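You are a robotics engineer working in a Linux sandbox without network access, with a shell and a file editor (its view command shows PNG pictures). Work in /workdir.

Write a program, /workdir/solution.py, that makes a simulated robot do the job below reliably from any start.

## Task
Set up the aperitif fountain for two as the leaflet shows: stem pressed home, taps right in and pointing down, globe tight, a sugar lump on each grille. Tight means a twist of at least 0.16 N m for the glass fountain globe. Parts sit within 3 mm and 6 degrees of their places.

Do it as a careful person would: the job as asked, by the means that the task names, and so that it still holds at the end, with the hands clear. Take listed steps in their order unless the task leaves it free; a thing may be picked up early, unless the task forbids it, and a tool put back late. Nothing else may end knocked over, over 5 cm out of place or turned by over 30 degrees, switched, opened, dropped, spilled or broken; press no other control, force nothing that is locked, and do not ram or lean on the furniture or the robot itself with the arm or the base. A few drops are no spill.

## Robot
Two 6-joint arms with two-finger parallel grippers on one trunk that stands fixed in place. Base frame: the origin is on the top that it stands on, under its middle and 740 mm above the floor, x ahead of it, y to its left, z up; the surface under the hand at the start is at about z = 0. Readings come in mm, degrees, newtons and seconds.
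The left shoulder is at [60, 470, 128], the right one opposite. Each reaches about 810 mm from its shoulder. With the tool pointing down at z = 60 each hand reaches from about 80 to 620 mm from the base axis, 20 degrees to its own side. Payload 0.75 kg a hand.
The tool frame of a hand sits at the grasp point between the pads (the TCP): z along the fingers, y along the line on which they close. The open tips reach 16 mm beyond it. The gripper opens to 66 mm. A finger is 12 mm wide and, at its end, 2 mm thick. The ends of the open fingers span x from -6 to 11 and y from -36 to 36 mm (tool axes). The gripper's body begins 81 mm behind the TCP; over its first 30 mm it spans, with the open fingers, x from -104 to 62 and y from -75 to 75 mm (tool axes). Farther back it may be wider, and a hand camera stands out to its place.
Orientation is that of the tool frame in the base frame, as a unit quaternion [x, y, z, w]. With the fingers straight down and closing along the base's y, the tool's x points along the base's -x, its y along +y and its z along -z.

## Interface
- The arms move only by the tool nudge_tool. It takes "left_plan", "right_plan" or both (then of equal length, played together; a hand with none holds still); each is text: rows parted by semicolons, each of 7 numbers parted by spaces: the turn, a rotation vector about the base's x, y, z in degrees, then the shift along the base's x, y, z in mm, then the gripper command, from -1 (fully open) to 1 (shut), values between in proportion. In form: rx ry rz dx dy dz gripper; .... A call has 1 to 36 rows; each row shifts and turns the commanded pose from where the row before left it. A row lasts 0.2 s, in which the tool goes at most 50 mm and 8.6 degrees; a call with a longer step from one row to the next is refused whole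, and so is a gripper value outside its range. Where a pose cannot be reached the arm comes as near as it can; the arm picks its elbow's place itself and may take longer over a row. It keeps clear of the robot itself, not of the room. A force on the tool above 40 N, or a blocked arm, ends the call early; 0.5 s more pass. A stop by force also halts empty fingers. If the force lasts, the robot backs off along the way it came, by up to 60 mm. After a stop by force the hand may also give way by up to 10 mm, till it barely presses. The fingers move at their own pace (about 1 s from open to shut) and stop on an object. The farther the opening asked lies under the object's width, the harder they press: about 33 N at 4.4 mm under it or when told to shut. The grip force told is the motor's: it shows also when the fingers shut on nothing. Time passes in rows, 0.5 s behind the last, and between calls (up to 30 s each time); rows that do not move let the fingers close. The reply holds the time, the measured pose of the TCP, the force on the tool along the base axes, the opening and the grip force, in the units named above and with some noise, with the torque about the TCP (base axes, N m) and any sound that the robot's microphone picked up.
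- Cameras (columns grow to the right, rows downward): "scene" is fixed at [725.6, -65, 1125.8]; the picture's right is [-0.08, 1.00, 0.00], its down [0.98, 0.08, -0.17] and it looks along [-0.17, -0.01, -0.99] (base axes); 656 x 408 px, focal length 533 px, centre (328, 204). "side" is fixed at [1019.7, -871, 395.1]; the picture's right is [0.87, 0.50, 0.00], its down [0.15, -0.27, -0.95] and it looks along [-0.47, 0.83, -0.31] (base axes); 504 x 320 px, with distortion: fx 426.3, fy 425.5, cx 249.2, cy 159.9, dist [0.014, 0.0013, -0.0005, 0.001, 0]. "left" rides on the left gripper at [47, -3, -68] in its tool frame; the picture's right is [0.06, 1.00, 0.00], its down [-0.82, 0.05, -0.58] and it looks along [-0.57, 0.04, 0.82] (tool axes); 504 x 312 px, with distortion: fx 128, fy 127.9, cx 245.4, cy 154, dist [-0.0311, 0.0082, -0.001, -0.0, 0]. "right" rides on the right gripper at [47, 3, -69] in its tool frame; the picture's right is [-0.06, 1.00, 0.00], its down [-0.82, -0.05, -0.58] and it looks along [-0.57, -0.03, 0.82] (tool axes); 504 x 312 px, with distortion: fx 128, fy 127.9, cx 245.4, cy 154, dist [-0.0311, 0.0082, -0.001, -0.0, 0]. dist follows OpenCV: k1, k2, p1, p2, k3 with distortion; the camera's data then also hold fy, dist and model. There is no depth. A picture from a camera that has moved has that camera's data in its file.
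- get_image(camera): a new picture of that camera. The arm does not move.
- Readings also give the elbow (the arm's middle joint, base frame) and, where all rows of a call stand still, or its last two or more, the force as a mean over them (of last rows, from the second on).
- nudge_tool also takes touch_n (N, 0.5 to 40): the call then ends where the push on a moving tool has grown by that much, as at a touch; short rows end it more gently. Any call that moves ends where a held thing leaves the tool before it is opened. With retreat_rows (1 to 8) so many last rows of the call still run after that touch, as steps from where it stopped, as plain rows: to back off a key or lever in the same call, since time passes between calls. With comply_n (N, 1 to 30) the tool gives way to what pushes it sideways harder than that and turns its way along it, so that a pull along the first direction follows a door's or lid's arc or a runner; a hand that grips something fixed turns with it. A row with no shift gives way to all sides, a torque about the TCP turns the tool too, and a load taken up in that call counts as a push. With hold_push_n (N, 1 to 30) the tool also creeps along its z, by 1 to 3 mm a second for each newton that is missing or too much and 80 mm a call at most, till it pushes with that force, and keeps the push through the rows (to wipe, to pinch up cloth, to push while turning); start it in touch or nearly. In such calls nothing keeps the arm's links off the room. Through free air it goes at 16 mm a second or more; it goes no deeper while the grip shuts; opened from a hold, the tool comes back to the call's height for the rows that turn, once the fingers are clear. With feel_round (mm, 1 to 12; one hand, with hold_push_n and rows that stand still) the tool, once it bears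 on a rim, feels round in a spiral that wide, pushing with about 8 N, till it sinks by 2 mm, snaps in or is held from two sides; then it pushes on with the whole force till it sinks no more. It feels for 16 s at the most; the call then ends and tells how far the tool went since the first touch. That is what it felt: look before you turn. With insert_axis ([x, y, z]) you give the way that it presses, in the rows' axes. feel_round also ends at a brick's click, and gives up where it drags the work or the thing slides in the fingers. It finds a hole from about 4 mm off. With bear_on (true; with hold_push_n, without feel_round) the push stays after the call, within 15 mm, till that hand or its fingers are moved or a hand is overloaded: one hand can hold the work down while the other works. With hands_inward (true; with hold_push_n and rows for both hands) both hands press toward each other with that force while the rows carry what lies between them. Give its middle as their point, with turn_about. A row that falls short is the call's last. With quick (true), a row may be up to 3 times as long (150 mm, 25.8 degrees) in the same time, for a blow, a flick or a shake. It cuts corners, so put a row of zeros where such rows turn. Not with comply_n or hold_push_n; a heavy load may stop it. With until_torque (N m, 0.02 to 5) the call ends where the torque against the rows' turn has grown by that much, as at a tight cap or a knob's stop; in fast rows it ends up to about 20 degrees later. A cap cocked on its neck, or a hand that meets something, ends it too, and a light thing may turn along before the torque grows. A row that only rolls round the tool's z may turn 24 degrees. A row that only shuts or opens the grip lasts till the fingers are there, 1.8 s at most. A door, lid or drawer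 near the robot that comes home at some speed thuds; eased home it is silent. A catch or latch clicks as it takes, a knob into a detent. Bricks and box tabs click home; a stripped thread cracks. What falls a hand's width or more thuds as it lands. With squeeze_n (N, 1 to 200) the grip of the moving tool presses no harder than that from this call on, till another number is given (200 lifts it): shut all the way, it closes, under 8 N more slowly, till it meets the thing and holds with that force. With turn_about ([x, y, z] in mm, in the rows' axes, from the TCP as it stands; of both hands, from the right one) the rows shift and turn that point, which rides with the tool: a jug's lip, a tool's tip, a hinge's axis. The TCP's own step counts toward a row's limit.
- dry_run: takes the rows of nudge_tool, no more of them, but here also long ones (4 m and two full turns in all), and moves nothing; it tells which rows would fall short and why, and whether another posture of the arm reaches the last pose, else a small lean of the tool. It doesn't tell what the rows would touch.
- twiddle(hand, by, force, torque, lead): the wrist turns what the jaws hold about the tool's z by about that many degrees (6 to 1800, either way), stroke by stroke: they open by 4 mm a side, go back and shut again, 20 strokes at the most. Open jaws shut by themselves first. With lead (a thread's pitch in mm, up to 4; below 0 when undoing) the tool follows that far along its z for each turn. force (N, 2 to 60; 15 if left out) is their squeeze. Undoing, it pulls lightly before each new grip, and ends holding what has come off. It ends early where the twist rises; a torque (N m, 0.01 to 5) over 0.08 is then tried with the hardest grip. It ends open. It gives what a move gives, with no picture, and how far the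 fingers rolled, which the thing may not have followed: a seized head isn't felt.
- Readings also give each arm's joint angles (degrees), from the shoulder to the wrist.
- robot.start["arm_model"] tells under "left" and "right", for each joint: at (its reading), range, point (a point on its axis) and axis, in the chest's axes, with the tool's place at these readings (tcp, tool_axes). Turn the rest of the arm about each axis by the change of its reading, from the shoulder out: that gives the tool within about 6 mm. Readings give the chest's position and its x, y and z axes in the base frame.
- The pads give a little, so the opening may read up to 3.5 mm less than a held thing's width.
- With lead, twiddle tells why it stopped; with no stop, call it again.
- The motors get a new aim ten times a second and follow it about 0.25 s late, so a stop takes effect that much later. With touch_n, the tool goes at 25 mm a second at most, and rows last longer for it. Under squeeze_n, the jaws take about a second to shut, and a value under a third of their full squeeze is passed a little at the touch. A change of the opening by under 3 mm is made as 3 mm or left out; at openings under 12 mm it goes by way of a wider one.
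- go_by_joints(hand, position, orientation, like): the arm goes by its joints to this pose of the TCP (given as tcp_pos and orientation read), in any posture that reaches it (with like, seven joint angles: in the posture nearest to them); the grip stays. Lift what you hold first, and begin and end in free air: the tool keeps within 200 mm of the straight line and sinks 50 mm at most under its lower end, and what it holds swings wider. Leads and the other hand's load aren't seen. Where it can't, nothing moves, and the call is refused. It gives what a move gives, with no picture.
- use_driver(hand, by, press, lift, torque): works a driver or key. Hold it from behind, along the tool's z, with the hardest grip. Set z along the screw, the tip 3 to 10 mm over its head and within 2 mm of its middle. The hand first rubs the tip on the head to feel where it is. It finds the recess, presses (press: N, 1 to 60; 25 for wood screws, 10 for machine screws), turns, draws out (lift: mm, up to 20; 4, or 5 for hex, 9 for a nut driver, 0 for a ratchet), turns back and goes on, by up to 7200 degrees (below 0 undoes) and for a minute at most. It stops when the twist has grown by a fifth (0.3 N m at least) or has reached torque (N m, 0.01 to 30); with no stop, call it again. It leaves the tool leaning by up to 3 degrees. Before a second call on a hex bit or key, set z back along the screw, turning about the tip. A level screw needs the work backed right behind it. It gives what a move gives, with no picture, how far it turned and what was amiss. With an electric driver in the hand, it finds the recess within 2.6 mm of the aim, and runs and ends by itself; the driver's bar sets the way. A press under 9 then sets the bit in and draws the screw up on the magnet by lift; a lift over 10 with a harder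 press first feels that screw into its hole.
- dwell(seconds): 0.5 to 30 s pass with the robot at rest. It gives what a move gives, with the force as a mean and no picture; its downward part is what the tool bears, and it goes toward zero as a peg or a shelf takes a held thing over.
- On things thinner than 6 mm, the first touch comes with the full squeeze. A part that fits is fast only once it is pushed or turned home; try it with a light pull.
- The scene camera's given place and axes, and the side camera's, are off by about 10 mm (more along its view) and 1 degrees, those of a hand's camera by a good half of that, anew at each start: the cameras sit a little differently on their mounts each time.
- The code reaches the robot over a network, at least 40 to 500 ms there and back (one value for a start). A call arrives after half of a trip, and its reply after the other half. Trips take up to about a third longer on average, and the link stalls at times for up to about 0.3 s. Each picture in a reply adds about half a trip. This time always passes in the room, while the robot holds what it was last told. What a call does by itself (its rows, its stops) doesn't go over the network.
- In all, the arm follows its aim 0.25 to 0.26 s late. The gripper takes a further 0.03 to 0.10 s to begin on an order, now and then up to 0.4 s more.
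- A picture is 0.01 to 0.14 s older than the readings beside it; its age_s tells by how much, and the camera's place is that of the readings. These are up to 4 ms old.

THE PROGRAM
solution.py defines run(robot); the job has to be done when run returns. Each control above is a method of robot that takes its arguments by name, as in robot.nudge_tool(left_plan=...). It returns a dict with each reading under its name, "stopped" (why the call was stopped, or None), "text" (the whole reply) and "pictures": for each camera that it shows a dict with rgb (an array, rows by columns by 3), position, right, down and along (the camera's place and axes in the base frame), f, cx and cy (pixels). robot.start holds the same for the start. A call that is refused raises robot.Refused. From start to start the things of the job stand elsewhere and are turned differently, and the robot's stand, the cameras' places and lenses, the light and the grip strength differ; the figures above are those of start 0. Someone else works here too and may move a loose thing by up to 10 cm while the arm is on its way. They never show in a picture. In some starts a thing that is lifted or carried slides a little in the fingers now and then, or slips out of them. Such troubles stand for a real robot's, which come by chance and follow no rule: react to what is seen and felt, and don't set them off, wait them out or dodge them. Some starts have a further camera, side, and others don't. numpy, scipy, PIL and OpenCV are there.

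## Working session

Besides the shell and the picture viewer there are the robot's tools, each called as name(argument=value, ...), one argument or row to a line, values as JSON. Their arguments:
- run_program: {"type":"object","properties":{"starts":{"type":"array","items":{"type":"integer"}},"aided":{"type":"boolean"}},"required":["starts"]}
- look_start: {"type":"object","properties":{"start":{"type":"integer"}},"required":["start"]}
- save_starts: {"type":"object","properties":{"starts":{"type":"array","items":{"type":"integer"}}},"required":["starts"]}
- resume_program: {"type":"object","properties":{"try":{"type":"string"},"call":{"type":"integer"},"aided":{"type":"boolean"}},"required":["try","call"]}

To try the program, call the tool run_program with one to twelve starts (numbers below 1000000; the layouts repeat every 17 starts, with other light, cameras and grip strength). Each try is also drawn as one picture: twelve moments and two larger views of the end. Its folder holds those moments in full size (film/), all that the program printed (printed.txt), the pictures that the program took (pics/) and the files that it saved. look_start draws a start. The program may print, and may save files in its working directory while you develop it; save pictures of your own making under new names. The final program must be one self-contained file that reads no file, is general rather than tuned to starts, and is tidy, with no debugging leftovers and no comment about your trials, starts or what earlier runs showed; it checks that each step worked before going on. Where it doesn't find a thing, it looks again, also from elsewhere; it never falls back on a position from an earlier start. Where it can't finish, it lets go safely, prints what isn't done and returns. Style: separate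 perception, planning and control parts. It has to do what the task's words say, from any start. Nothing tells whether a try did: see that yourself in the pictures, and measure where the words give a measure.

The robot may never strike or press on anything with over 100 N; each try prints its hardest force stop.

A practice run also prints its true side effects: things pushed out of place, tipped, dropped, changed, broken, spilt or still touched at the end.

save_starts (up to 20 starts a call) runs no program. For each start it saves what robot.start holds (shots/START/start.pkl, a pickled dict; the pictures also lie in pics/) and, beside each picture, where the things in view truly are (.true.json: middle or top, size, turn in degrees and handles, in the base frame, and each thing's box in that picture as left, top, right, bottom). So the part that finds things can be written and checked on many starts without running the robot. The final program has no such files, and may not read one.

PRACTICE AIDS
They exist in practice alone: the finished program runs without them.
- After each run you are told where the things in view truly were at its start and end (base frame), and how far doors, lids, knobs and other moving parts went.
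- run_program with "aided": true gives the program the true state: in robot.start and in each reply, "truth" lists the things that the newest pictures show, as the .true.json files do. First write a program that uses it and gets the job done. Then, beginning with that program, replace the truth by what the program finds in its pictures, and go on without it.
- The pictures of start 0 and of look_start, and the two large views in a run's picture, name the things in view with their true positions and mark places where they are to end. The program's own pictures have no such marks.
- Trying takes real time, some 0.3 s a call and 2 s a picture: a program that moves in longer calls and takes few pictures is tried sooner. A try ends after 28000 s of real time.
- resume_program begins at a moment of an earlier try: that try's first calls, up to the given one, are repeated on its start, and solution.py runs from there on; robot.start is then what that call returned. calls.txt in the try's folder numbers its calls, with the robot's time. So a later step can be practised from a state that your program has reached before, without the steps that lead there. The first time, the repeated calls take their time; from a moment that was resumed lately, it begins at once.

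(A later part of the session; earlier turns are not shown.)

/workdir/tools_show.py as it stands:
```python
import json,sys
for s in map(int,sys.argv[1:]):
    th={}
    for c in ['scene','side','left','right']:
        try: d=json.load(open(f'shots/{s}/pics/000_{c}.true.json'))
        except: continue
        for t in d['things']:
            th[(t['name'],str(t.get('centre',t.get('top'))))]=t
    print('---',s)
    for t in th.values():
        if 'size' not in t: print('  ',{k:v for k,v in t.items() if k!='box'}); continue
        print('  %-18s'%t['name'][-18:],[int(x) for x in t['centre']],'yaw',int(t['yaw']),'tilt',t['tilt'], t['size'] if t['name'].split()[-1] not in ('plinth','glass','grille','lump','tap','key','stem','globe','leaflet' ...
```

run_program(
  starts=[0],
  aided=true,
)

```text
start 0: the program ran to its end; ended at 9 s after 11 calls; force stops 0; side effects: none; picture: runs/002_start0/film.png
truly, at the start (base frame, mm): marble fountain plinth middle [503.0, -35.0, 19.0], turned 3.0 degrees; aperitif glass middle [577.0, -513.0, 45.0], turned -8.0 degrees; sugar grille middle [628.0, -313.0, 16.0], turned 164.0 degrees; sugar lump middle [620.0, -410.0, 14.0], turned 123.0 degrees; brass fountain tap middle [546.0, -332.0, 28.0], turned -100.0 degrees; black tap key middle [440.0, -380.0, 23.0], turned -89.0 degrees; aperitif glass middle [520.0, 124.0, 49.0], turned 52.0 degrees; sugar grille middle [648.0, 263.0, 16.0], turned 133.0 degrees; sugar lump middle [616.0, 410.0, 10.0], turned 39.0 degrees; brass fountain tap middle [561.0, 256.0, 18.0], turned 51.0 degrees; black tap key middle [432.0, 319.0, 23.0], turned 96.0 degrees; fountain stem middle [456.0, 272.0, 23.0], turned 65.0 degrees; glass fountain globe middle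 [331.0, -225.0, 43.0], turned -145.0 degrees; aperitif fountain leaflet middle [185.0, 53.0, 133.0], turned 85.0 degrees; board with fountain globe middle [520.0, -335.0, 15.0], turned 80.0 degrees; board with fountain stem middle [519.0, 253.0, 15.0], turned 88.0 degrees
truly, at the end (base frame, mm): marble fountain plinth middle [503.0, -35.0, 19.0], turned 3.0 degrees; aperitif glass middle [577.0, -513.0, 45.0], turned -8.0 degrees; sugar grille middle [628.0, -313.0, 16.0], turned 164.0 degrees; sugar lump middle [620.0, -410.0, 14.0], turned 123.0 degrees; brass fountain tap middle [546.0, -332.0, 28.0], turned -100.0 degrees; black tap key middle [440.0, -380.0, 23.0], turned -89.0 degrees; aperitif glass middle [520.0, 124.0, 49.0], turned 52.0 degrees; sugar grille middle [648.0, 263.0, 16.0], turned 133.0 degrees; sugar lump middle [616.0, 410.0, 10.0], turned 39.0 degrees; brass fountain tap middle [561.0, 256.0, 18.0], turned 51.0 degrees; black tap key middle [432.0, 319.0, 23.0], turned 96.0 degrees; fountain stem middle [456.0, 272.0, 23.0], turned 65.0 degrees; glass fountain globe middle [331.0, -225.0, 43.0], turned -145.0 degrees; aperitif fountain leaflet middle [185.0, 53.0, 133.0], turned 85.0 degrees; board with fountain globe middle [520.0, -335.0, 15.0], turned 80.0 degrees; board with fountain stem middle [519.0, 253.0, 15.0], turned 88.0 degrees
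etched; short by 3.0 mm and 66.0 degrees; no clear posture reaches the last pose from here; it does with the tool turned by [5.0, -30.0, 0.0] degrees about the base axes)', 'truth': [{'name': 'marble fountain plinth', 'centre': [503.0, -35.0, 19.0], 'size': [250.0, 120.0, 38.0], 'yaw': 3.0, 'tilt': 0, 'foot_top_z': [0.0, 38.0]}, {'name': 'aperitif glass', 'centre': [577.0, -513.0, 45.0], 'size': [52.0, 52.0, 82.0], 'yaw': -8.0, 'tilt': 14, 'foot_top_z': [-1.0, 91.0]}, {'name': 'sugar grille', 'centre': [628.0, -313.0, 16.0], 'size': [58.0, 58.0, 16.0], 'yaw': 164.0, 'tilt': 0, 'foot_top_z': [8.0, 24.0]}, {'name': 'sugar lump', 'centre': [620.0, -410.0, 14.0], 'size': [27.0, 18.0, 12.0], 'yaw': 123.0, 'tilt': 0, 'foot_top_z': [8.0, 20.0]}, {'name': 'brass fountain tap', 'centre': [546.0, -332.0, 28.0], 'size': [76.0, 20.0, 33.0], 'yaw': -100.0, 'tilt': 1, 'foot_top_z': [10.0, 45.0]}, {'name': 'black tap key', 'centre': [440.0, -380.0, 23.0], 'size': [28.0, 16.0, 30.0], 'yaw': -89.0, 'tilt': 0, 'foot_top_z': [8.0, 38.0]}, {'name': 'aperitif glass', 'centre': [520.0, 124.0, 49.0], 'size': [52.0, 52.0, 82.0], 'yaw': 52.0, 'tilt': 0, 'foot_top_z': [8.0, 90.0]}, {'name': 'sugar grille', 'centre': [648.0, 263.0, 16.0], 'size': [58.0, 58.0, 16.0], 'yaw': 133.0, 'tilt': 0, 'foot_top_z': [8.0, 24.0]}, {'name': 'sugar lump', 'centre': [616.0, 410.0, 10.0], 'size': [27.0, 18.0, 12.0], 'yaw': 39.0, 'tilt': 16, 'foot_top_z': [0.0, 20.0]}, {'name': 'brass fountain tap', 'centre': [561.0, 256.0, 18.0], 'size': [76.0, 20.0, 33.0], 'yaw': 51.0, 'tilt': 15, 'foot_top_z': [-8.0, 43.0]}, {'name': 'black tap key', 'centre': [432.0, 319.0, 23.0], 'size': [28.0, 16.0, 30.0], 'yaw': 96.0, 'tilt': 0, 'foot_top_z': [8.0, 38.0]}, {'name': 'fountain stem', 'centre': [456.0, 272.0, 23.0], 'size': [44.0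, 34.0, 167.0], 'yaw': 65.0, 'tilt': 92, 'foot_top_z': [4.0, 43.0]}, {'name': 'glass fountain globe', 'centre': [331.0, -225.0, 43.0], 'size': [97.0, 98.0, 104.0], 'yaw': -145.0, 'tilt': 55, 'foot_top_z': [-38.0, 124.0]}, {'name': 'aperitif fountain leaflet', 'centre': [185.0, 53.0, 133.0], 'size': [420.0, 193.0, 265.0], 'yaw': 85.0, 'tilt': 0, 'foot_top_z': [0.0, 265.0]}, {'name': 'board with fountain globe', 'centre': [520.0, -335.0, 15.0], 'size': [290.0, 270.0, 30.0], 'yaw': 80.0, 'tilt': 0, 'foot_top_z': [0.0, 30.0]}, {'name': 'board with fountain stem', 'centre': [519.0, 253.0, 15.0], 'size': [290.0, 270.0, 30.0], 'yaw': 88.0, 'tilt': 0, 'foot_top_z': [0.0, 30.0]}], 'pictures': {}}
```

```bash
cd /workdir; ls -R runs/002_start0 | head -60; cut -c1-900 runs/002_start0/printed.txt; cat runs/002_start0/calls.txt | cut -c1-200
```

```text
runs/002_start0:
calls.txt
film
film.png
pics
printed.txt
solution.py

runs/002_start0/film:
00_0s.png
01_0s.png
02_0s.png
03_5s.png
04_5s.png
05_5s.png
06_5s.png
07_5s.png
08_5s.png
09_9s.png
10_9s.png
11_9s.png

runs/002_start0/pics:
000_left.json
000_left.png
000_right.json
000_right.png
000_scene.json
000_scene.png
000_side.json
000_side.png
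010_left.json
010_left.png
/workdir/runs/002_start0 ['.link', 'solution.py', 'printed.txt', 'pics'] True 2 ['Refused', 'start']
dict_keys(['stopped', 'text', 't', 'left_tcp_pos', 'left_orientation', 'left_contact_force', 'left_ft_torque', 'left_finger_gap', 'left_gripper_force', 'left_joint angles', 'left_elbow', 'right_tcp_pos', 'right_orientation', 'right_contact_force', 'right_ft_torque', 'right_finger_gap', 'right_gripper_force', 'right_joint angles', 'right_elbow', 'chest position', 'chest axes', 'truth', 'pictures', 'arm_model'])
[{'name': 'marble fountain plinth', 'centre': [503.0, -35.0, 19.0], 'size': [250.0, 120.0, 38.0], 'yaw': 3.0, 'tilt': 0, 'foot_top_z': [0.0, 38.0]}, {'name': 'aperitif glass', 'centre': [577.0, -513.0, 45.0], 'size': [52.0, 52.0, 82.0], 'yaw': -8.0, 'tilt': 14, 'foot_top_z': [-1.0, 91.0]}, {'name': 'sugar grille', 'centre': [628.0, -313.0, 16.0], 'size': [58.0, 58.0, 16.0], 'yaw': 164.0, 'tilt': 0, 'foot_top_z': [8.0, 24.0]}, {'name': 'sugar lump', 'centre': [620.0, -410.0, 14.0], 'size': [27.0, 18.0, 12.0], 'yaw': 123.0, 'tilt': 0, 'foot_top_z': [8.0, 20.0]}, {'name': 'brass fountain tap', 'centre': [546.0, -332.0, 28.0], 'size': [76.0, 20.0, 33.0], 'yaw': -100.0, 'tilt': 1, 'foot_top_z': [10.0, 45.0]}, {'name': 'black tap key', 'centre': [440.0, -380.0, 23.0], 'size': [28.0, 16.0, 30.0], 'yaw': -89.0, 'tilt': 0, 'foot_top_z': [8.0, 38.0]}, {'name': 'aperitif glass', 'centre': [520.0, 1
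0.4596531391143799 t: 0.9
left_tcp_pos: [344.6, 80.8, 219.5]
left_orientation: [0.0, 1.0, 0.006, -0.003]
left_contact_force: [-2.5, 2.0, -1.5]
left_mean force: [-2.47, 3.1, -2.34]
left_ft_torque: [-0.02, -0.05, -0.02]
left_finger_gap: 66.1
left_gripper_force: 0.1
left_joint angles: [53.9, 27.1, 0.0, 53.1, -0.1, 100.7, 53.8]
left_elbow: [172.1, 317.0, 367.9]
right_tcp_pos: [368.1, -200.0, 218.9]
right_orientation: [-0.001, 1.0, -0.005, -0.003]
right_contact_force: [-1.4, -1.1, -1.2]
right_mean force: [-0.68, -0.62, -0.5]
right_ft_torque: [0.08, -0.04, 0.0]
right_finger_gap: 66.1
right_gripper_force: 0.1
right_joint angles: [41.3, 10.3, 0.0, 78.6, -0.1, 91.9, 41.2]
right_elbow: [144.1, -396.1, 412.9]
left joints allow a turn about the tool's z of: [220.0, -120.0]
chest position: [-0.1, 0.0, 127.9]
chest axes: [[1.0, 0.0, 0.0], [0.0, 1.0, 0.0], [0.0, 0.0, 1.0]] [] dict_keys(['stopped', 'text', 't', 'left_tcp_pos', 'left_orientation', 'left_contact_force', 'left_mean force', 'left_ft_torque', 'left_finger_gap', 'left_gripper_force', 'left_joint angles', 'left_elbow', 'right_tcp_pos', 'right_orientation', 'right_contact_force', 'right_mean force', 'right_ft_torque', 'right_finger_gap', 'right_gripper_force', 'right_joint angles', 'right_elbow', "left joints allow a turn about the tool's z of", 'chest position', 'chest axes', 'truth', 'pictures'])
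0.384563684463501 1.8 [363.0, 81.4, 241.6] [-0.001, 1.0, 0.003, -0.001] []
0.42034053802490234 2.7 [383.1, 82.8, 260.8] [-0.001, 1.0, 0.003, -0.001] []
0.4165186882019043 3.6 [383.5, 82.8, 261.1] [-0.001, 1.0, 0.003, -0.001] []
4.5 [383.5, 82.8, 261.1] [-0.001, 1.0, 0.002, -0.001] []
5.5 [383.6, 82.8, 261.2] [-0.001, 1.0, 0.002, -0.001] []
6.4 [383.6, 82.8, 261.2] [-0.001, 1.0, 0.002, -0.001] []
0.4875681400299072 t: 8.1
left_tcp_pos: [383.9, 82.4, 261.1]
left_orientation: [-0.001, 1.0, 0.002, -0.001]
left_contact_force: [-2.7, 1.6, -0.9]
left_mean force: [-1.68, 1.91, -0.87]
left_ft_torque: [-0.05, -0.1, 0.03]
left_finger_gap: 66.1
left_gripper_force: 0.1
left_joint angles: [50.1, 43.3, 0.0, 15.4, -0.1, 121.5, 50.1]
left_elbow: [220.0, 279.1, 305.0]
right_tcp_pos: [368.1, -199.8, 219.3]
right_orientation: [-0.001, 1.0, -0.005, -0.003]
right_contact_force: [-0.4, -1.3, 0.3]
right_mean force: [-0.41, -0.37, -0.3]
right_ft_torque: [0.04, -0.04, -0.01]
right_finger_gap: 66.1
right_gripper_force: 0.0
right_joint angles: [41.3, 10.3, 0.0, 78.5, -0.2, 91.9, 41.2]
right_elbow: [144.1, -396.1, 412.9]
chest position: [-0.1, 0.0, 127.9]
chest axes: [[1.0, 0.0, 0.0], [0.0, 1.0, 0.0], [0.0, 0.0, 1.0]]
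0.5104415416717529 taken dict_keys(['stopped', 'text', 'taken', 'truth', 'pictures'])
{'stopped': None, 'text': 'left hand would fall short: row 1 (row 1: joint 5 at its end (1 is at the shoulder); short by 3.0 mm and 68.0 degrees; no clear posture reaches the last pose from here; it does with the tool turned by [-5.0, -30.0, 0.0] degrees about the base axes)', 'left hand would fall short': 'row 1 (row 1: joint 5 at its end (1 is at the shoulder); short by 3.0 mm and 68.0 degrees; no clear posture reaches the last pose from here; it does with the tool turned by [-5.0, -30.0, 0.0] degrees about the base axes)', 'truth': [{'name': 'marble fountain plinth', 'centre': [503.0, -35.0, 19.0], 'size': [250.0, 120.0, 38.0], 'yaw': 3.0, 'tilt': 0, 'foot_top_z': [0.0, 38.0]}, {'name': 'aperitif glass', 'centre': [577.0, -513.0, 45.0], 'size': [52.0, 52.0, 82.0], 'yaw': -8.0, 'tilt': 14, 'foot_top_z': [-1.0, 91.0]}, {'name': 'sugar grille', 'centre': [628.0, -313.0, 16.0], 'size': [5
{'stopped': None, 'text': 'left hand would fall short: row 1 (row 1: the arm is stretched; short by 3.0 mm and 66.0 degrees; no clear posture reaches the last pose from here; it does with the tool turned by [5.0, -30.0, 0.0] degrees about the base axes)', 'left hand would fall short': 'row 1 (row 1: the arm is stretched; short by 3.0 mm and 66.0 degrees; no clear posture reaches the last pose from here; it does with the tool turned by [5.0, -30.0, 0.0] degrees about the base axes)', 'truth': [{'name': 'marble fountain plinth', 'centre': [503.0, -35.0, 19.0], 'size': [250.0, 120.0, 38.0], 'yaw': 3.0, 'tilt': 0, 'foot_top_z': [0.0, 38.0]}, {'name': 'aperitif glass', 'centre': [577.0, -513.0, 45.0], 'size': [52.0, 52.0, 82.0], 'yaw': -8.0, 'tilt': 14, 'foot_top_z': [-1.0, 91.0]}, {'name': 'sugar grille', 'centre':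 [628.0, -313.0, 16.0], 'size': [58.0, 58.0, 16.0], 'yaw': 164.0, 'tilt': 0, '
1 0.9 s nudge_tool
2 1.8 s nudge_tool
3 2.7 s nudge_tool
4 3.6 s nudge_tool
5 4.5 s nudge_tool
6 5.5 s nudge_tool
7 6.4 s nudge_tool
8 8.1 s dwell
9 8.3 s get_image
10 8.6 s dry_run
11 8.8 s dry_run
```

```bash
cd /workdir; mkdir -p src; cat > src/kin0.py <<'EOF'
import numpy as np, time, pickle
from scipy.spatial.transform import Rotation as Rot
def unit(v):
    v=np.asarray(v,float); return v/np.linalg.norm(v)
def Rx(a): return Rot.from_euler('x',a,degrees=True).as_matrix()
def Ry(a): return Rot.from_euler('y',a,degrees=True).as_matrix()
def Rz(a): return Rot.from_euler('z',a,degrees=True).as_matrix()
SIDE={'left':-1,'right':1}
L1,L2,L3,BEND=305.9,300.0,199.7,11.3
LIM=np.array([[-175,175],[-104,70],[2,178],[-175,175],[-105,126],[-175,175]],float)
def shoulder(h): return np.array([60.,-470.*SIDE[h],127.9])
def fk(h,q):
    s=SIDE[h]
    R=Rz(s*q[0]); p=shoulder(h)+R@Ry(q[1]+BEND)@[0,0,L1]
    R=R@Ry(q[1]+q[2]); p=p+R@[0,0,L2]
    R=R@Rz(s*q[3])@Ry(q[4])@Rz(s*q[5])
    return p+R@[0,0,L3],R
def ik(h,p,R):
    s=SIDE[h]; w=p-R[:,2]*L3-shoulder(h)
    d=np.linalg.norm(w)
    if d>L1+L2-1: return []
    q0=np.degrees(np.arctan2(w[1],w[0])); r=np.hypot(w[0],w[1])
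    a=np.degrees(np.arctan2(r,w[2])); b=np.degrees(np.arccos((L1**2+d*d-L2**2)/(2*L1*d))); c=np.degrees(np.arccos((L2**2+d*d-L1**2)/(2*L2*d)))
    q1=a-b-BEND; q2=a+c-q1
    M=(Rz(q0)@Ry(q1+q2)).T@R
    out=[]
    for sg in (1,-1):
        q4=sg*np.degrees(np.arccos(np.clip(M[2,2],-1,1)))
        q3=np.degrees(np.arctan2(sg*M[1,2],sg*M[0,2])); q5=np.degrees(np.arctan2(sg*M[2,1],-sg*M[2,0]))
        q=np.array([s*q0,q1,q2,s*q3,q4,s*q5])
        if np.all(q>LIM[:,0]) and np.all(q<LIM[:,1]): out.append(q)
    return out
CAMP={'left':np.array([47,-3,-68.]),'right':np.array([47,3,-69.])}
def tool_for_view(h,eye,target,updir):
    al=unit(np.array(target,float)-eye); dn=-np.array(updir,float); dn=unit(dn-al*(dn@al)); rt=np.cross(dn,al)
    C=np.stack([rt,dn,al],1)
    T=np.array([[0,1,0],[-0.82,0,-0.572],[-0.572,0,0.82]]).T
    R=C@T.T; R=Rot.from_matrix(R).as_matrix()
    return np.array(eye)-R@CAMP[h],R
class Bot:
    def __init__(s,robot):
        s.robot=robot; s.r=robot.start; s.grip={'left':-1,'right':-1}; s.log=[]; s.n=0
    def pose(s,h): return np.array(s.r[h+'_tcp_pos']),Rot.from_quat(s.r[h+'_orientation']).as_matrix()
    def q(s,h): return np.delete(np.array(s.r[h+'_joint angles']),2)
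    def rows(s,p0,R0,p1,R1,g,v=40,w=8):
        rv=Rot.from_matrix(R1@R0.T).as_rotvec(degrees=True); d=p1-p0
        n=int(max(1,np.ceil(np.linalg.norm(d)/v),np.ceil(np.linalg.norm(rv)/w)))
        return [np.r_[rv/n,d/n,g]]*n
    def play(s,h,rows,**k):
        for i in range(0,len(rows),36):
            s.r=s.robot.nudge_tool(**{h+'_plan':'; '.join(' '.join('%.3f'%x for x in r) for r in rows[i:i+36])},**k)
            if s.r['stopped']: print('stopped',s.r['stopped']); break
        return s.r
    def move(s,h,p,R,v=40,w=8,**k):
        p0,R0=s.pose(h); t0=time.time(); ts=s.r['t']
        s.play(h,s.rows(p0,R0,np.array(p,float),R,s.grip[h],v,w),**k)
        p1,R1=s.pose(h)
        print(h,'move to',np.round(p),'err',np.round(p1-p,1),np.round(Rot.from_matrix(R1@R.T).as_rotvec(degrees=True),1),'q',s.q(h),'F',s.r[h+'_contact_force'],'%.1fs real %.1fs sim'%(time.time()-t0,s.r['t']-ts))
    def joints(s,h,p,R):
        qs=ik(h,np.array(p,float),R); t0=time.time(); ts=s.r['t']
        if not qs: print('no ik',p); return False
        q=min(qs,key=lambda q:abs(q[3]))
        try: s.r=s.robot.go_by_joints(hand=h,position=[float(x) for x in p],orientation=[float(x) for x in Rot.from_matrix(R).as_quat()],like=[float(x) for x in np.insert(q,2,0)])
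        except s.robot.Refused as e: print('refused',e); return False
        p1,R1=s.pose(h)
        print(h,'joints to',np.round(p),'err',np.round(p1-p,1),np.round(Rot.from_matrix(R1@R.T).as_rotvec(degrees=True),1),'q',s.q(h),s.r['stopped'],'%.1fs real %.1fs sim'%(time.time()-t0,s.r['t']-ts))
        return True
    def pic(s,c,tag=''):
        r=s.robot.get_image(camera=c); P=r['pictures'][c]
        s.log.append(dict(cam=c,tag=tag,pic=P,truth=r.get('truth'),r={k:v for k,v in s.r.items() if k not in('pictures','truth')}))
        return P
    def save(s): pickle.dump(s.log,open('log.pkl','wb'))
EOF
cat > /tmp/t.py <<'EOF'
exec(open('/workdir/src/kin0.py').read())
for s in range(17):
    d=pickle.load(open(f'/workdir/shots/{s}/start.pkl','rb'))
    o=[s]
    for h in SIDE:
        q=np.delete(d['arm_model'][h]['at'],2); p,R=fk(h,q)
        Rm=Rot.from_quat(d[h+'_orientation']).as_matrix()
        P=d['pictures'][h]; C=np.stack([P['right'],P['down'],P['along']],1)
        o+= [np.round(d[h+'_tcp_pos']),np.round(p-d[h+'_tcp_pos'],1),np.round(Rot.from_matrix(R@Rm.T).magnitude()*57.3,1),np.round(Rm.T@(P['position']-d[h+'_tcp_pos']),1),np.round(Rot.from_matrix(Rm.T@C).as_euler('ZYZ',degrees=True)),P['f']]
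    print(*o, list(d['pictures']), d['pictures']['scene']['position'],d['pictures']['scene']['f'],d['pictures']['left']['rgb'].shape)
EOF
python3 /tmp/t.py
```

```text
0 [345.  80. 218.] [ 0.1 -0.5 -0.3] 0.1 [ 46.2  -1.9 -68.7] [176.  35. -90.] 128.0 [ 368. -200.  219.] [ 0.1 -0.  -0.2] 0.1 [ 46.    3.9 -69. ] [-176.   35.  -90.] 128.0 ['scene', 'right', 'left', 'side'] [ 725.6  -65.  1125.8] 533.0 (312, 504, 3)
1 [343.  90. 218.] [ 0.2 -0.4 -0.4] 0.1 [ 48.2  -2.6 -68.6] [177.  35. -90.] 128.0 [ 300. -189.  295.] [ 0.   0.2 -0.3] 0.1 [ 48.7   3.3 -68.4] [-176.   35.  -90.] 128.0 ['scene', 'right', 'left', 'side'] [ 745.  -167.1 1094.8] 413.3 (312, 504, 3)
2 [321. 724. 206.] [-0.1  0.2 -0.1] 0.1 [ 48.4  -3.3 -68.9] [177.  35. -90.] 128.0 [ 328. -136.  246.] [ 0.3  0.4 -0.3] 0.2 [ 48.    2.1 -68.9] [-176.   35.  -90.] 128.0 ['scene', 'right', 'left', 'side'] [ 775.2  112.4 1237.4] 465.7 (312, 504, 3)
3 [324. 145. 270.] [ 0.3 -0.3 -0.1] 0.1 [ 47.5  -4.1 -68.9] [177.  35. -90.] 128.0 [ 335. -708.  206.] [ 0.3 -0.  -0.1] 0.1 [ 47.4   1.4 -68.8] [-176.   35.  -90.] 128.0 ['scene', 'right', 'left', 'side'] [ 848.3  110.4 1193.3] 544.3 (312, 504, 3)
4 [339. 103. 239.] [ 0.1 -0.3 -0.3] 0.1 [ 48.3  -2.2 -68.7] [176.  35. -90.] 128.0 [ 316. -729.  235.] [ 0.  -0.7 -0.2] 0.1 [ 48.3   3.  -68.6] [-177.   35.  -90.] 128.0 ['scene', 'right', 'left', 'side'] [ 983.6 -504.1 1482.7] 560.5 (312, 504, 3)
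5 [318. 158. 269.] [ 0.2 -0.4 -0.2] 0.1 [ 47.9  -3.3 -68.9] [177.  35. -90.] 128.0 [ 348. -692.  208.] [ 0.  -0.3 -0.1] 0.1 [ 47.7   2.2 -68.8] [-177.   35.  -90.] 128.0 ['scene', 'right', 'left', 'side'] [ 891.3   -4.1 1150.5] 481.8 (312, 504, 3)
6 [307. 177. 268.] [ 0.3 -0.3 -0.4] 0.1 [ 45.7  -2.3 -68.6] [177.  35. -90.] 128.0 [ 348. -695.  268.] [ 0.  -0.4 -0.3] 0.0 [ 45.3   3.4 -68.7] [-176.   35.  -90.] 128.0 ['scene', 'right', 'left', 'side'] [ 785.3 -272.3 1235.4] 454.6 (312, 504, 3)
7 [318. 156. 246.] [ 0.2 -0.5 -0.3] 0.2 [ 45.9  -2.5 -68.5] [177.  35. -90.] 128.0 [345. -78. 218.] [ 0.2  0.2 -0.2] 0.1 [ 45.7   3.4 -68.8] [-177.   35.  -90.] 128.0 ['scene', 'right', 'left', 'side'] [ 861.5  -47.6 1464.7] 560.5 (312, 504, 3)
8 [320. 153. 219.] [ 0.2 -0.5 -0.2] 0.1 [ 47.8  -2.7 -68.6] [177.  35. -90.] 128.0 [ 335. -115.  218.] [ 0.   0.3 -0.3] 0.0 [ 48.2   3.3 -68.5] [-177.   35.  -90.] 128.0 ['scene', 'right', 'left', 'side'] [ 917.7  136.8 1099.1] 512.5 (312, 504, 3)
9 [350. 693. 254.] [ 0.5  0.1 -0.3] 0.1 [ 47.4  -2.2 -68.6] [177.  35. -90.] 128.0 [ 305. -180.  264.] [ 0.1  0.2 -0.2] 0.1 [ 47.4   3.8 -68.6] [-177.   35.  -90.] 128.0 ['scene', 'right', 'left', 'side'] [ 865.1  294.4 1207.9] 440.1 (312, 504, 3)
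10 [362. 210. 220.] [ 0.4 -0.5 -0.4] 0.1 [ 47.   -1.7 -68.4] [177.  35. -90.] 128.0 [ 317. -159.  261.] [ 0.2  0.3 -0.5] 0.1 [ 47.    4.3 -68.5] [-177.   35.  -90.] 128.0 ['scene', 'right', 'left', 'side'] [ 744.9  -14.2 1111.5] 399.9 (312, 504, 3)
11 [324. 142. 219.] [ 0.2  0.  -0.3] 0.1 [ 46.8  -1.6 -68.8] [177.  35. -90.] 128.0 [ 306. -179.  276.] [0.3 0.3 0. ] 0.1 [ 46.8   3.9 -68.9] [-177.   35.  -90.] 128.0 ['scene', 'right', 'left', 'side'] [ 526.3  -72.7 1109.3] 388.0 (312, 504, 3)
12 [325. 143. 276.] [ 0.1 -0.4  0. ] 0.1 [ 46.7  -3.3 -68.8] [177.  35. -90.] 128.0 [ 316. -159.  219.] [ 0.3 -0.1 -0.1] 0.0 [ 46.1   1.8 -68.6] [-177.   35.  -90.] 128.0 ['scene', 'right', 'left', 'side'] [ 887.2   83.9 1125. ] 518.7 (312, 504, 3)
13 [276.  90. 275.] [ 0.3 -0.4 -0.2] 0.1 [ 47.8  -3.2 -68.8] [177.  35. -90.] 128.0 [ 324. -142.  218.] [ 0.2  0.3 -0.2] 0.1 [ 48.    2.5 -68.6] [-176.   35.  -90.] 128.0 ['scene', 'right', 'left', 'side'] [ 393.7   77.6 1140.4] 413.6 (312, 504, 3)
14 [332. 123. 268.] [ 0.1 -0.4 -0.3] 0.2 [ 47.1  -1.5 -68.8] [177.  35. -90.] 128.0 [ 324. -145.  243.] [ 0.   0.1 -0.3] 0.1 [ 47.3   4.4 -68.7] [-177.   35.  -90.] 128.0 ['scene', 'right', 'left', 'side'] [ 772.   151.5 1108.3] 414.7 (312, 504, 3)
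15 [329. 131. 218.] [ 0.2 -0.3 -0.2] 0.1 [ 48.   -2.8 -68.9] [177.  35. -90.] 128.0 [ 322. -148.  269.] [-0.   0.2 -0.3] 0.1 [ 48.5   2.9 -68.6] [-177.   35.  -90.] 128.0 ['scene', 'right', 'left', 'side'] [ 901.4   69.3 1062.2] 521.1 (312, 504, 3)
16 [363. 208. 219.] [ 0.4 -0.3 -0.2] 0.1 [ 46.2  -1.8 -68.6] [177.  35. -90.] 128.0 [ 333. -714.  260.] [-0.  -0.5 -0.1] 0.1 [ 46.2   4.  -68.7] [-176.   35.  -90.] 128.0 ['scene', 'right', 'left', 'side'] [ 951.5 -111.7 1227.1] 443.7 (312, 504, 3)
```

View /workdir/runs/002_start0/film.png

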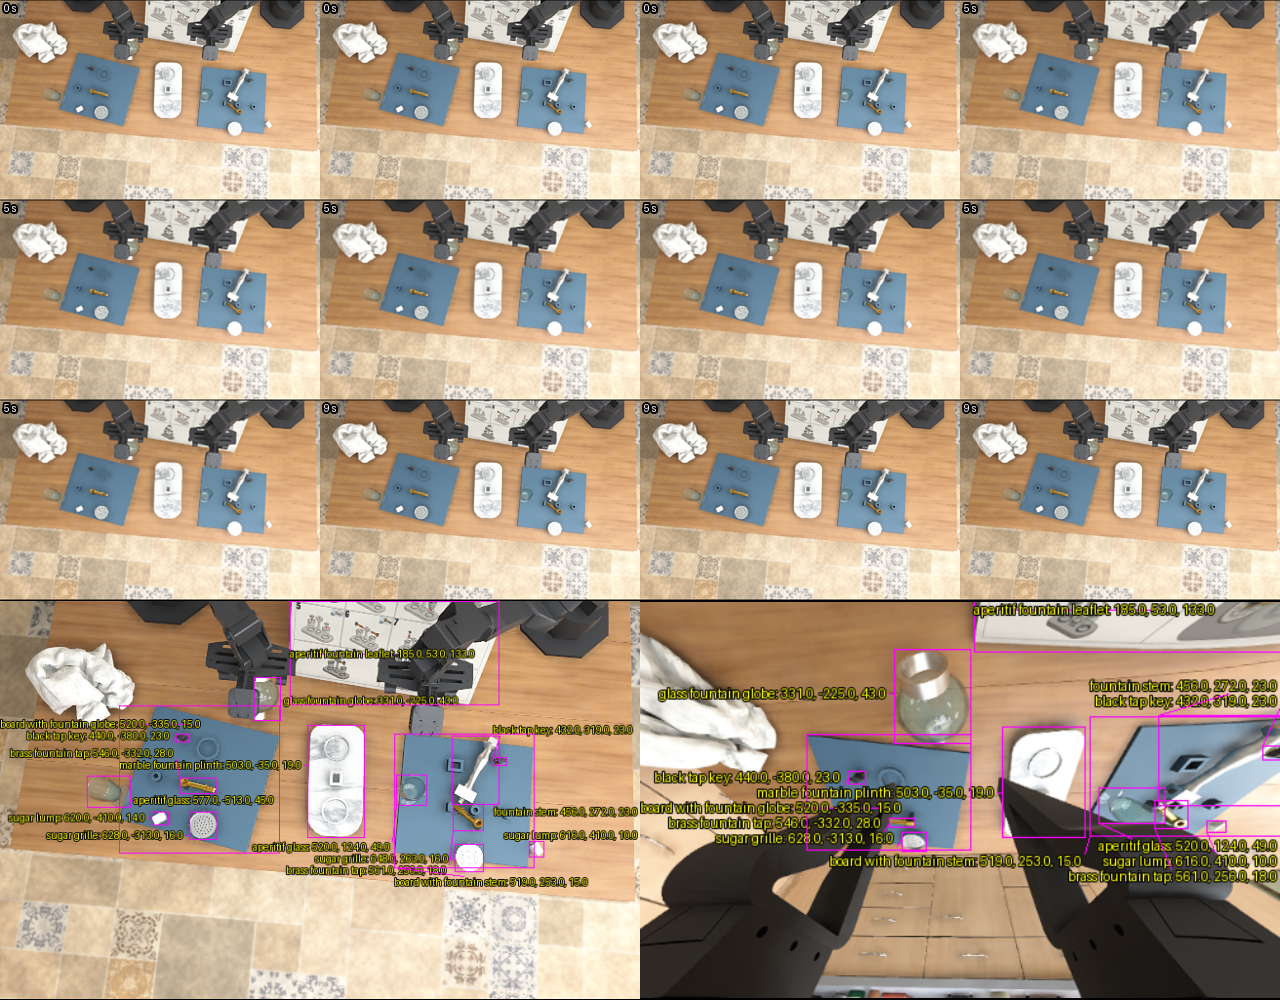

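```bash
cd /workdir; cat > /tmp/t.py <<'EOF'
exec(open('/workdir/src/kin0.py').read())
import cv2
d=pickle.load(open('/workdir/shots/16/start.pkl','rb'))
P=d['pictures']['scene']; C=np.stack([P['right'],P['down'],P['along']],1)
def bp(u,v,z):
    r=C@[(u-P['cx'])/P['f'],(v-P['cy'])/P['f'],1]; return P['position']+r*(z-P['position'][2])/r[2]
for u,v,z in [((1256-853)/1.3,(693-530)/1.3,0),((1243-853)/1.3,(567-530)/1.3,265)]: print(bp(u,v,z))
n=unit([0.88,0,0.47])
for y in (-20,90,200):
  for t in (0.3,0.55,0.8):
    c=np.array([272-140*t,y,265*t]); eye=c+n*135
    for up in ([0,0,1],[0,1,0],[0,-1,0],[0,0,-1]):
        p,R=tool_for_view('left',eye,c,up)
        print(y,t,up,np.round(p),[np.round(q) for q in ik('left',p,R)])
EOF
python3 /tmp/t.py
```

```text
[ 288.63219803 -112.33681976    0.        ]
[ 145.71346534 -118.35179093  265.        ]
-20 0.3 [0, 0, 1] [276. -17. 104.] []
-20 0.3 [0, 1, 0] [278. -20. 102.] []
-20 0.3 [0, -1, 0] [275. -20. 107.] [array([ 46.,  43.,  72.,  67.,  85., 138.]), array([  46.,   43.,   72., -113.,  -85.,  -42.])]
-20 0.3 [0, 0, -1] [276. -23. 104.] [array([  58.,   56.,   26.,   24.,  111., -116.])]
-20 0.55 [0, 0, 1] [241. -17. 171.] []
-20 0.55 [0, 1, 0] [243. -20. 168.] []
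-20 0.55 [0, -1, 0] [240. -20. 173.] [array([ 49.,  33.,  76.,  68.,  85., 145.]), array([  49.,   33.,   76., -112.,  -85.,  -35.])]
-20 0.55 [0, 0, -1] [241. -23. 170.] [array([  61.,   54.,   19.,   27.,  118., -108.])]
-20 0.8 [0, 0, 1] [206. -17. 237.] [array([ 55.,  65.,  23., 100., 125.,  97.])]
-20 0.8 [0, 1, 0] [208. -20. 234.] []
-20 0.8 [0, -1, 0] [205. -20. 239.] [array([ 52.,  25.,  76.,  68.,  85., 153.]), array([  52.,   25.,   76., -112.,  -85.,  -27.])]
-20 0.8 [0, 0, -1] [206. -23. 236.] []
90 0.3 [0, 0, 1] [276.  93. 104.] []
90 0.3 [0, 1, 0] [278.  90. 102.] []
90 0.3 [0, -1, 0] [275.  90. 107.] [array([ 37.,  30.,  95.,  63.,  88., 125.]), array([  37.,   30.,   95., -117.,  -88.,  -55.])]
90 0.3 [0, 0, -1] [276.  87. 104.] [array([  51.,   30.,   75.,   21.,   93., -131.]), array([  51.,   30.,   75., -159.,  -93.,   49.])]
90 0.55 [0, 0, 1] [241.  93. 171.] []
90 0.55 [0, 1, 0] [243.  90. 168.] []
90 0.55 [0, -1, 0] [240.  90. 173.] [array([ 39.,  19.,  99.,  64.,  89., 133.]), array([  39.,   19.,   99., -116.,  -89.,  -47.])]
90 0.55 [0, 0, -1] [241.  87. 170.] [array([  55.,   23.,   74.,   22.,   99., -125.]), array([  55.,   23.,   74., -158.,  -99.,   55.])]
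90 0.8 [0, 0, 1] [206.  93. 237.] []
90 0.8 [0, 1, 0] [208.  90. 234.] []
90 0.8 [0, -1, 0] [205.  90. 239.] [array([ 43.,  10.,  99.,  66.,  91., 142.]), array([  43.,   10.,   99., -114.,  -91.,  -38.])]
90 0.8 [0, 0, -1] [206.  87. 236.] [array([  58.,   18.,   68.,   24.,  107., -117.])]
200 0.3 [0, 0, 1] [276. 203. 104.] []
200 0.3 [0, 1, 0] [278. 200. 102.] []
200 0.3 [0, -1, 0] [275. 200. 107.] [array([ 23.,  22., 110.,  55.,  94., 114.]), array([  23.,   22.,  110., -125.,  -94.,  -66.])]
200 0.3 [0, 0, -1] [276. 197. 104.] [array([  42.,   15.,   99.,   18.,   87., -142.]), array([  42.,   15.,   99., -162.,  -87.,   38.])]
200 0.55 [0, 0, 1] [241. 203. 171.] []
200 0.55 [0, 1, 0] [243. 200. 168.] []
200 0.55 [0, -1, 0] [240. 200. 173.] [array([ 26.,   9., 114.,  57.,  97., 122.]), array([  26.,    9.,  114., -123.,  -97.,  -58.])]
200 0.55 [0, 0, -1] [241. 197. 170.] [array([  45.,    7.,   97.,   19.,   96., -136.]), array([  45.,    7.,   97., -161.,  -96.,   44.])]
200 0.8 [0, 0, 1] [206. 203. 237.] []
200 0.8 [0, 1, 0] [208. 200. 234.] []
200 0.8 [0, -1, 0] [205. 200. 239.] [array([ 28.,  -2., 114.,  60., 101., 133.]), array([  28.,   -2.,  114., -120., -101.,  -47.])]
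200 0.8 [0, 0, -1] [206. 197. 236.] [array([  49.,    0.,   92.,   21.,  105., -129.]), array([  49.,    0.,   92., -159., -105.,   51.])]
```

```bash
cd /workdir; cat src/kin0.py > solution.py; cat >> solution.py <<'EOF'
def run(robot):
    b=Bot(robot); h='left'
    n=unit([0.88,0,0.47])
    def view(y,t,d):
        c=np.array([272-140*t,y,265*t]); return tool_for_view(h,c+n*d,c,[0,0,-1])
    p,R=view(250,0.5,250)
    b.joints(h,p,R)
    b.pic(h)
    for y,t in [(240,0.8),(240,0.5),(200,0.25),(140,0.5),(140,0.8),(40,0.78),(40,0.5),(-40,0.5),(0,0.25)]:
        p,R=view(y,t,128)
        b.move(h,p,R,v=20,w=5)
        b.pic(h)
    b.save()
EOF
```

```text
(no output)
```

run_program(
  starts=[16],
)

```text
start 16: the program ran to its end; ended at 20 s after 20 calls; force stops 0; side effects: none; picture: runs/003_start16/film.png
truly, at the start (base frame, mm): marble fountain plinth middle [534.0, -16.0, 19.0], turned -170.0 degrees; aperitif glass middle [640.0, -202.0, 49.0], turned -115.0 degrees; sugar grille middle [606.0, -333.0, 16.0], turned 98.0 degrees; sugar lump middle [640.0, -447.0, 12.0], turned -10.0 degrees; brass fountain tap middle [548.0, -245.0, 18.0], turned -21.0 degrees; black tap key middle [568.0, -484.0, 8.0], turned -158.0 degrees; aperitif glass middle [607.0, 469.0, 45.0], turned -115.0 degrees; sugar grille middle [655.0, 271.0, 16.0], turned 4.0 degrees; sugar lump middle [657.0, 377.0, 14.0], turned -64.0 degrees; brass fountain tap middle [523.0, 307.0, 18.0], turned 146.0 degrees; black tap key middle [470.0, 429.0, 23.0], turned -130.0 degrees; fountain stem middle [469.0, 161.0, 19.0], turned -117.0 degrees; glass fountain globe middle [437.0, -238.0, 60.0], turned 102.0 degrees; aperitif fountain leaflet middle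 [176.0, 93.0, 133.0], turned 92.0 degrees; striped t-shirt middle [326.0, -576.0, 31.0], its own corners (two of the hem, then the upper outer ends) [[292.0, -548.0, 2.0], [350.0, -559.0, 1.0], [412.0, -544.0, 1.0], [278.0, -613.0, 1.0]], the middle of its top edge [391.0, -595.0, 19.0], 20% lying open; board with fountain stem middle [528.0, 301.0, 15.0], turned 91.0 degrees
truly, at the end (base frame, mm): marble fountain plinth middle [534.0, -16.0, 19.0], turned -170.0 degrees; aperitif glass middle [640.0, -202.0, 49.0], turned -115.0 degrees; sugar grille middle [606.0, -333.0, 16.0], turned 98.0 degrees; sugar lump middle [640.0, -447.0, 12.0], turned -10.0 degrees; brass fountain tap middle [548.0, -245.0, 18.0], turned -21.0 degrees; black tap key middle [568.0, -484.0, 8.0], turned -158.0 degrees; aperitif glass middle [607.0, 469.0, 45.0], turned -115.0 degrees; sugar grille middle [655.0, 271.0, 16.0], turned 4.0 degrees; sugar lump middle [657.0, 377.0, 14.0], turned -64.0 degrees; brass fountain tap middle [523.0, 307.0, 18.0], turned 146.0 degrees; black tap key middle [470.0, 429.0, 23.0], turned -130.0 degrees; fountain stem middle [469.0, 161.0, 19.0], turned -117.0 degrees; glass fountain globe middle [437.0, -238.0, 60.0], turned 102.0 degrees; aperitif fountain leaflet middle [176.0, 93.0, 133.0], turned 92.0 degrees; striped t-shirt middle [326.0, -576.0, 31.0], its own corners (two of the hem, then the upper outer ends) [[292.0, -548.0, 2.0], [350.0, -559.0, 1.0], [412.0, -544.0, 1.0], [278.0, -613.0, 1.0]], the middle of its top edge [391.0, -595.0, 19.0], 20% lying open; board with fountain globe middle [505.0, -308.0, 15.0], turned 87.0 degrees
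left joints to [350. 247. 211.] err [-0.8  0.  -4.4] [0.7 0.4 0.3] q [  30.5   16.5   76.3   14.   110.8 -146.8] None 1.3s real 3.2s sim
left move to [200. 237. 233.] err [ 5.4  0.  -3.7] [ 0.5  0.7 -0.6] q [  44.7   -4.5   99.3   19.2  105.1 -134.1] F [3.6, -1.7, 1.6] 0.9s real 2.4s sim
left move to [242. 237. 154.] err [-5.1  0.2  8.3] [-1.1 -0.8  0.2] q [  40.8    0.8  106.    17.6   93.  -141.5] F [-0.2, -0.5, 1.7] 0.7s real 1.9s sim
left move to [277. 197.  87.] err [-2.7  5.1 -3.9] [0.7 0.3 0.3] q [  41.4   16.3  101.1   17.3   84.2 -143.3] F [-2.1, 2.1, 0.0] 0.7s real 1.8s sim
left move to [242. 137. 154.] err [ 4.  -2.3 -3. ] [ 0.4 -0.3  0. ] q [  50.6   16.7   86.7   20.2   94.3 -131. ] F [-2.3, 2.5, -0.7] 0.7s real 2.0s sim
left move to [200. 137. 233.] err [  1.8  -3.3 -11. ] [ 1.5  0.8 -0.2] q [  55.5   10.7   81.7   22.3  104.2 -122.1] F [0.2, -0.2, -3.2] 0.7s real 1.9s sim
left move to [203.  37. 228.] err [-1.2  3.7 11.7] [-1.6 -1.   0.2] q [  61.6   26.2   54.7   24.9  109.  -112.4] F [-2.6, 4.9, -2.6] 0.6s real 1.8s sim
left move to [242.  37. 154.] err [-3.3 -1.1  3.3] [-0.1 -0.  -0.3] q [  58.2   32.6   60.1   23.1  101.4 -120.4] F [-0.8, 0.5, 1.8] 0.7s real 1.8s sim
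left move to [242. -43. 154.] err [ 2.3 12.6 -5.7] [-0.1  0.1  0.5] q [  61.1   54.8   20.9   26.3  115.3 -109.4] F [-3.8, 6.2, -1.3] 0.6s real 1.6s sim
left move to [277.  -3.  87.] err [ -4.9  -0.3 -18.1] [ 1.8  1.6 -0.2] q [  57.3   51.1   43.8   23.2  102.  -121. ] F [5.8, -7.9, -0.2] 0.7s real 1.7s sim
```

```bash
cd /workdir; ls runs/003_start16/pics | grep png; python3 -c "
import cv2,numpy as np,glob
fs=sorted(glob.glob('runs/003_start16/pics/*left.png'))[1:]
ims=[cv2.imread(f)[::-1,::-1] for f in fs]
o=np.vstack([np.hstack(ims[i:i+2]) for i in range(0,10,2)])
cv2.imwrite('v/a.jpg',o,[1,90])
"
```

```text
000_left.png
000_right.png
000_scene.png
000_side.png
002_left.png
005_left.png
007_left.png
009_left.png
012_left.png
014_left.png
016_left.png
019_left.png
021_left.png
023_left.png
```

View /workdir/v/a.jpg

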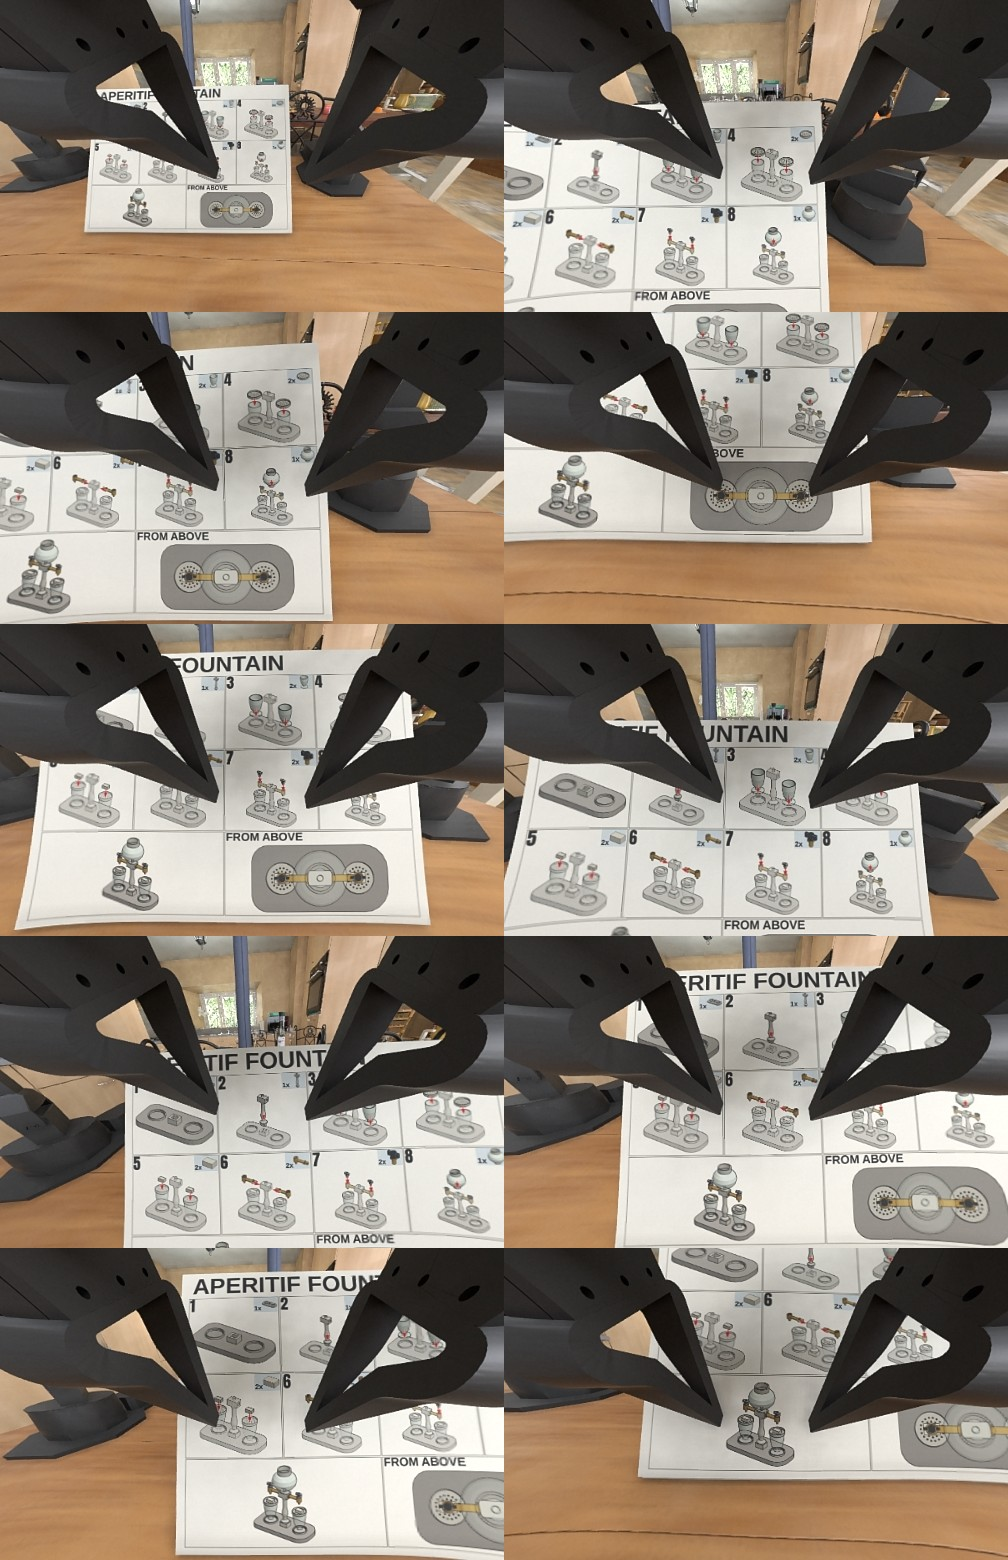

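```bash
cd /workdir; python3 -c "
import cv2,numpy as np,glob
fs=sorted(glob.glob('runs/003_start16/pics/*left.png'))[1:]
ims=[cv2.imread(f)[::-1,::-1] for f in fs]
def c(i,x0,y0,w,h,k): return cv2.resize(ims[i][y0:y0+h,x0:x0+w],None,fx=k,fy=k,interpolation=cv2.INTER_LANCZOS4)
a=c(1,0,200,330,100,5)
b=np.hstack([c(2,150,220,150,90,6),c(9,210,128,90,90,6),np.zeros((540,210,3),np.uint8)])
d=np.hstack([c(5,20,200,110,100,5),c(1,220,120,110,100,5),c(5,215,120,110,100,5)])
cv2.imwrite('v/a.jpg',np.vstack([a,b,d]),[1,90])
"
```

```text
(no output)
```

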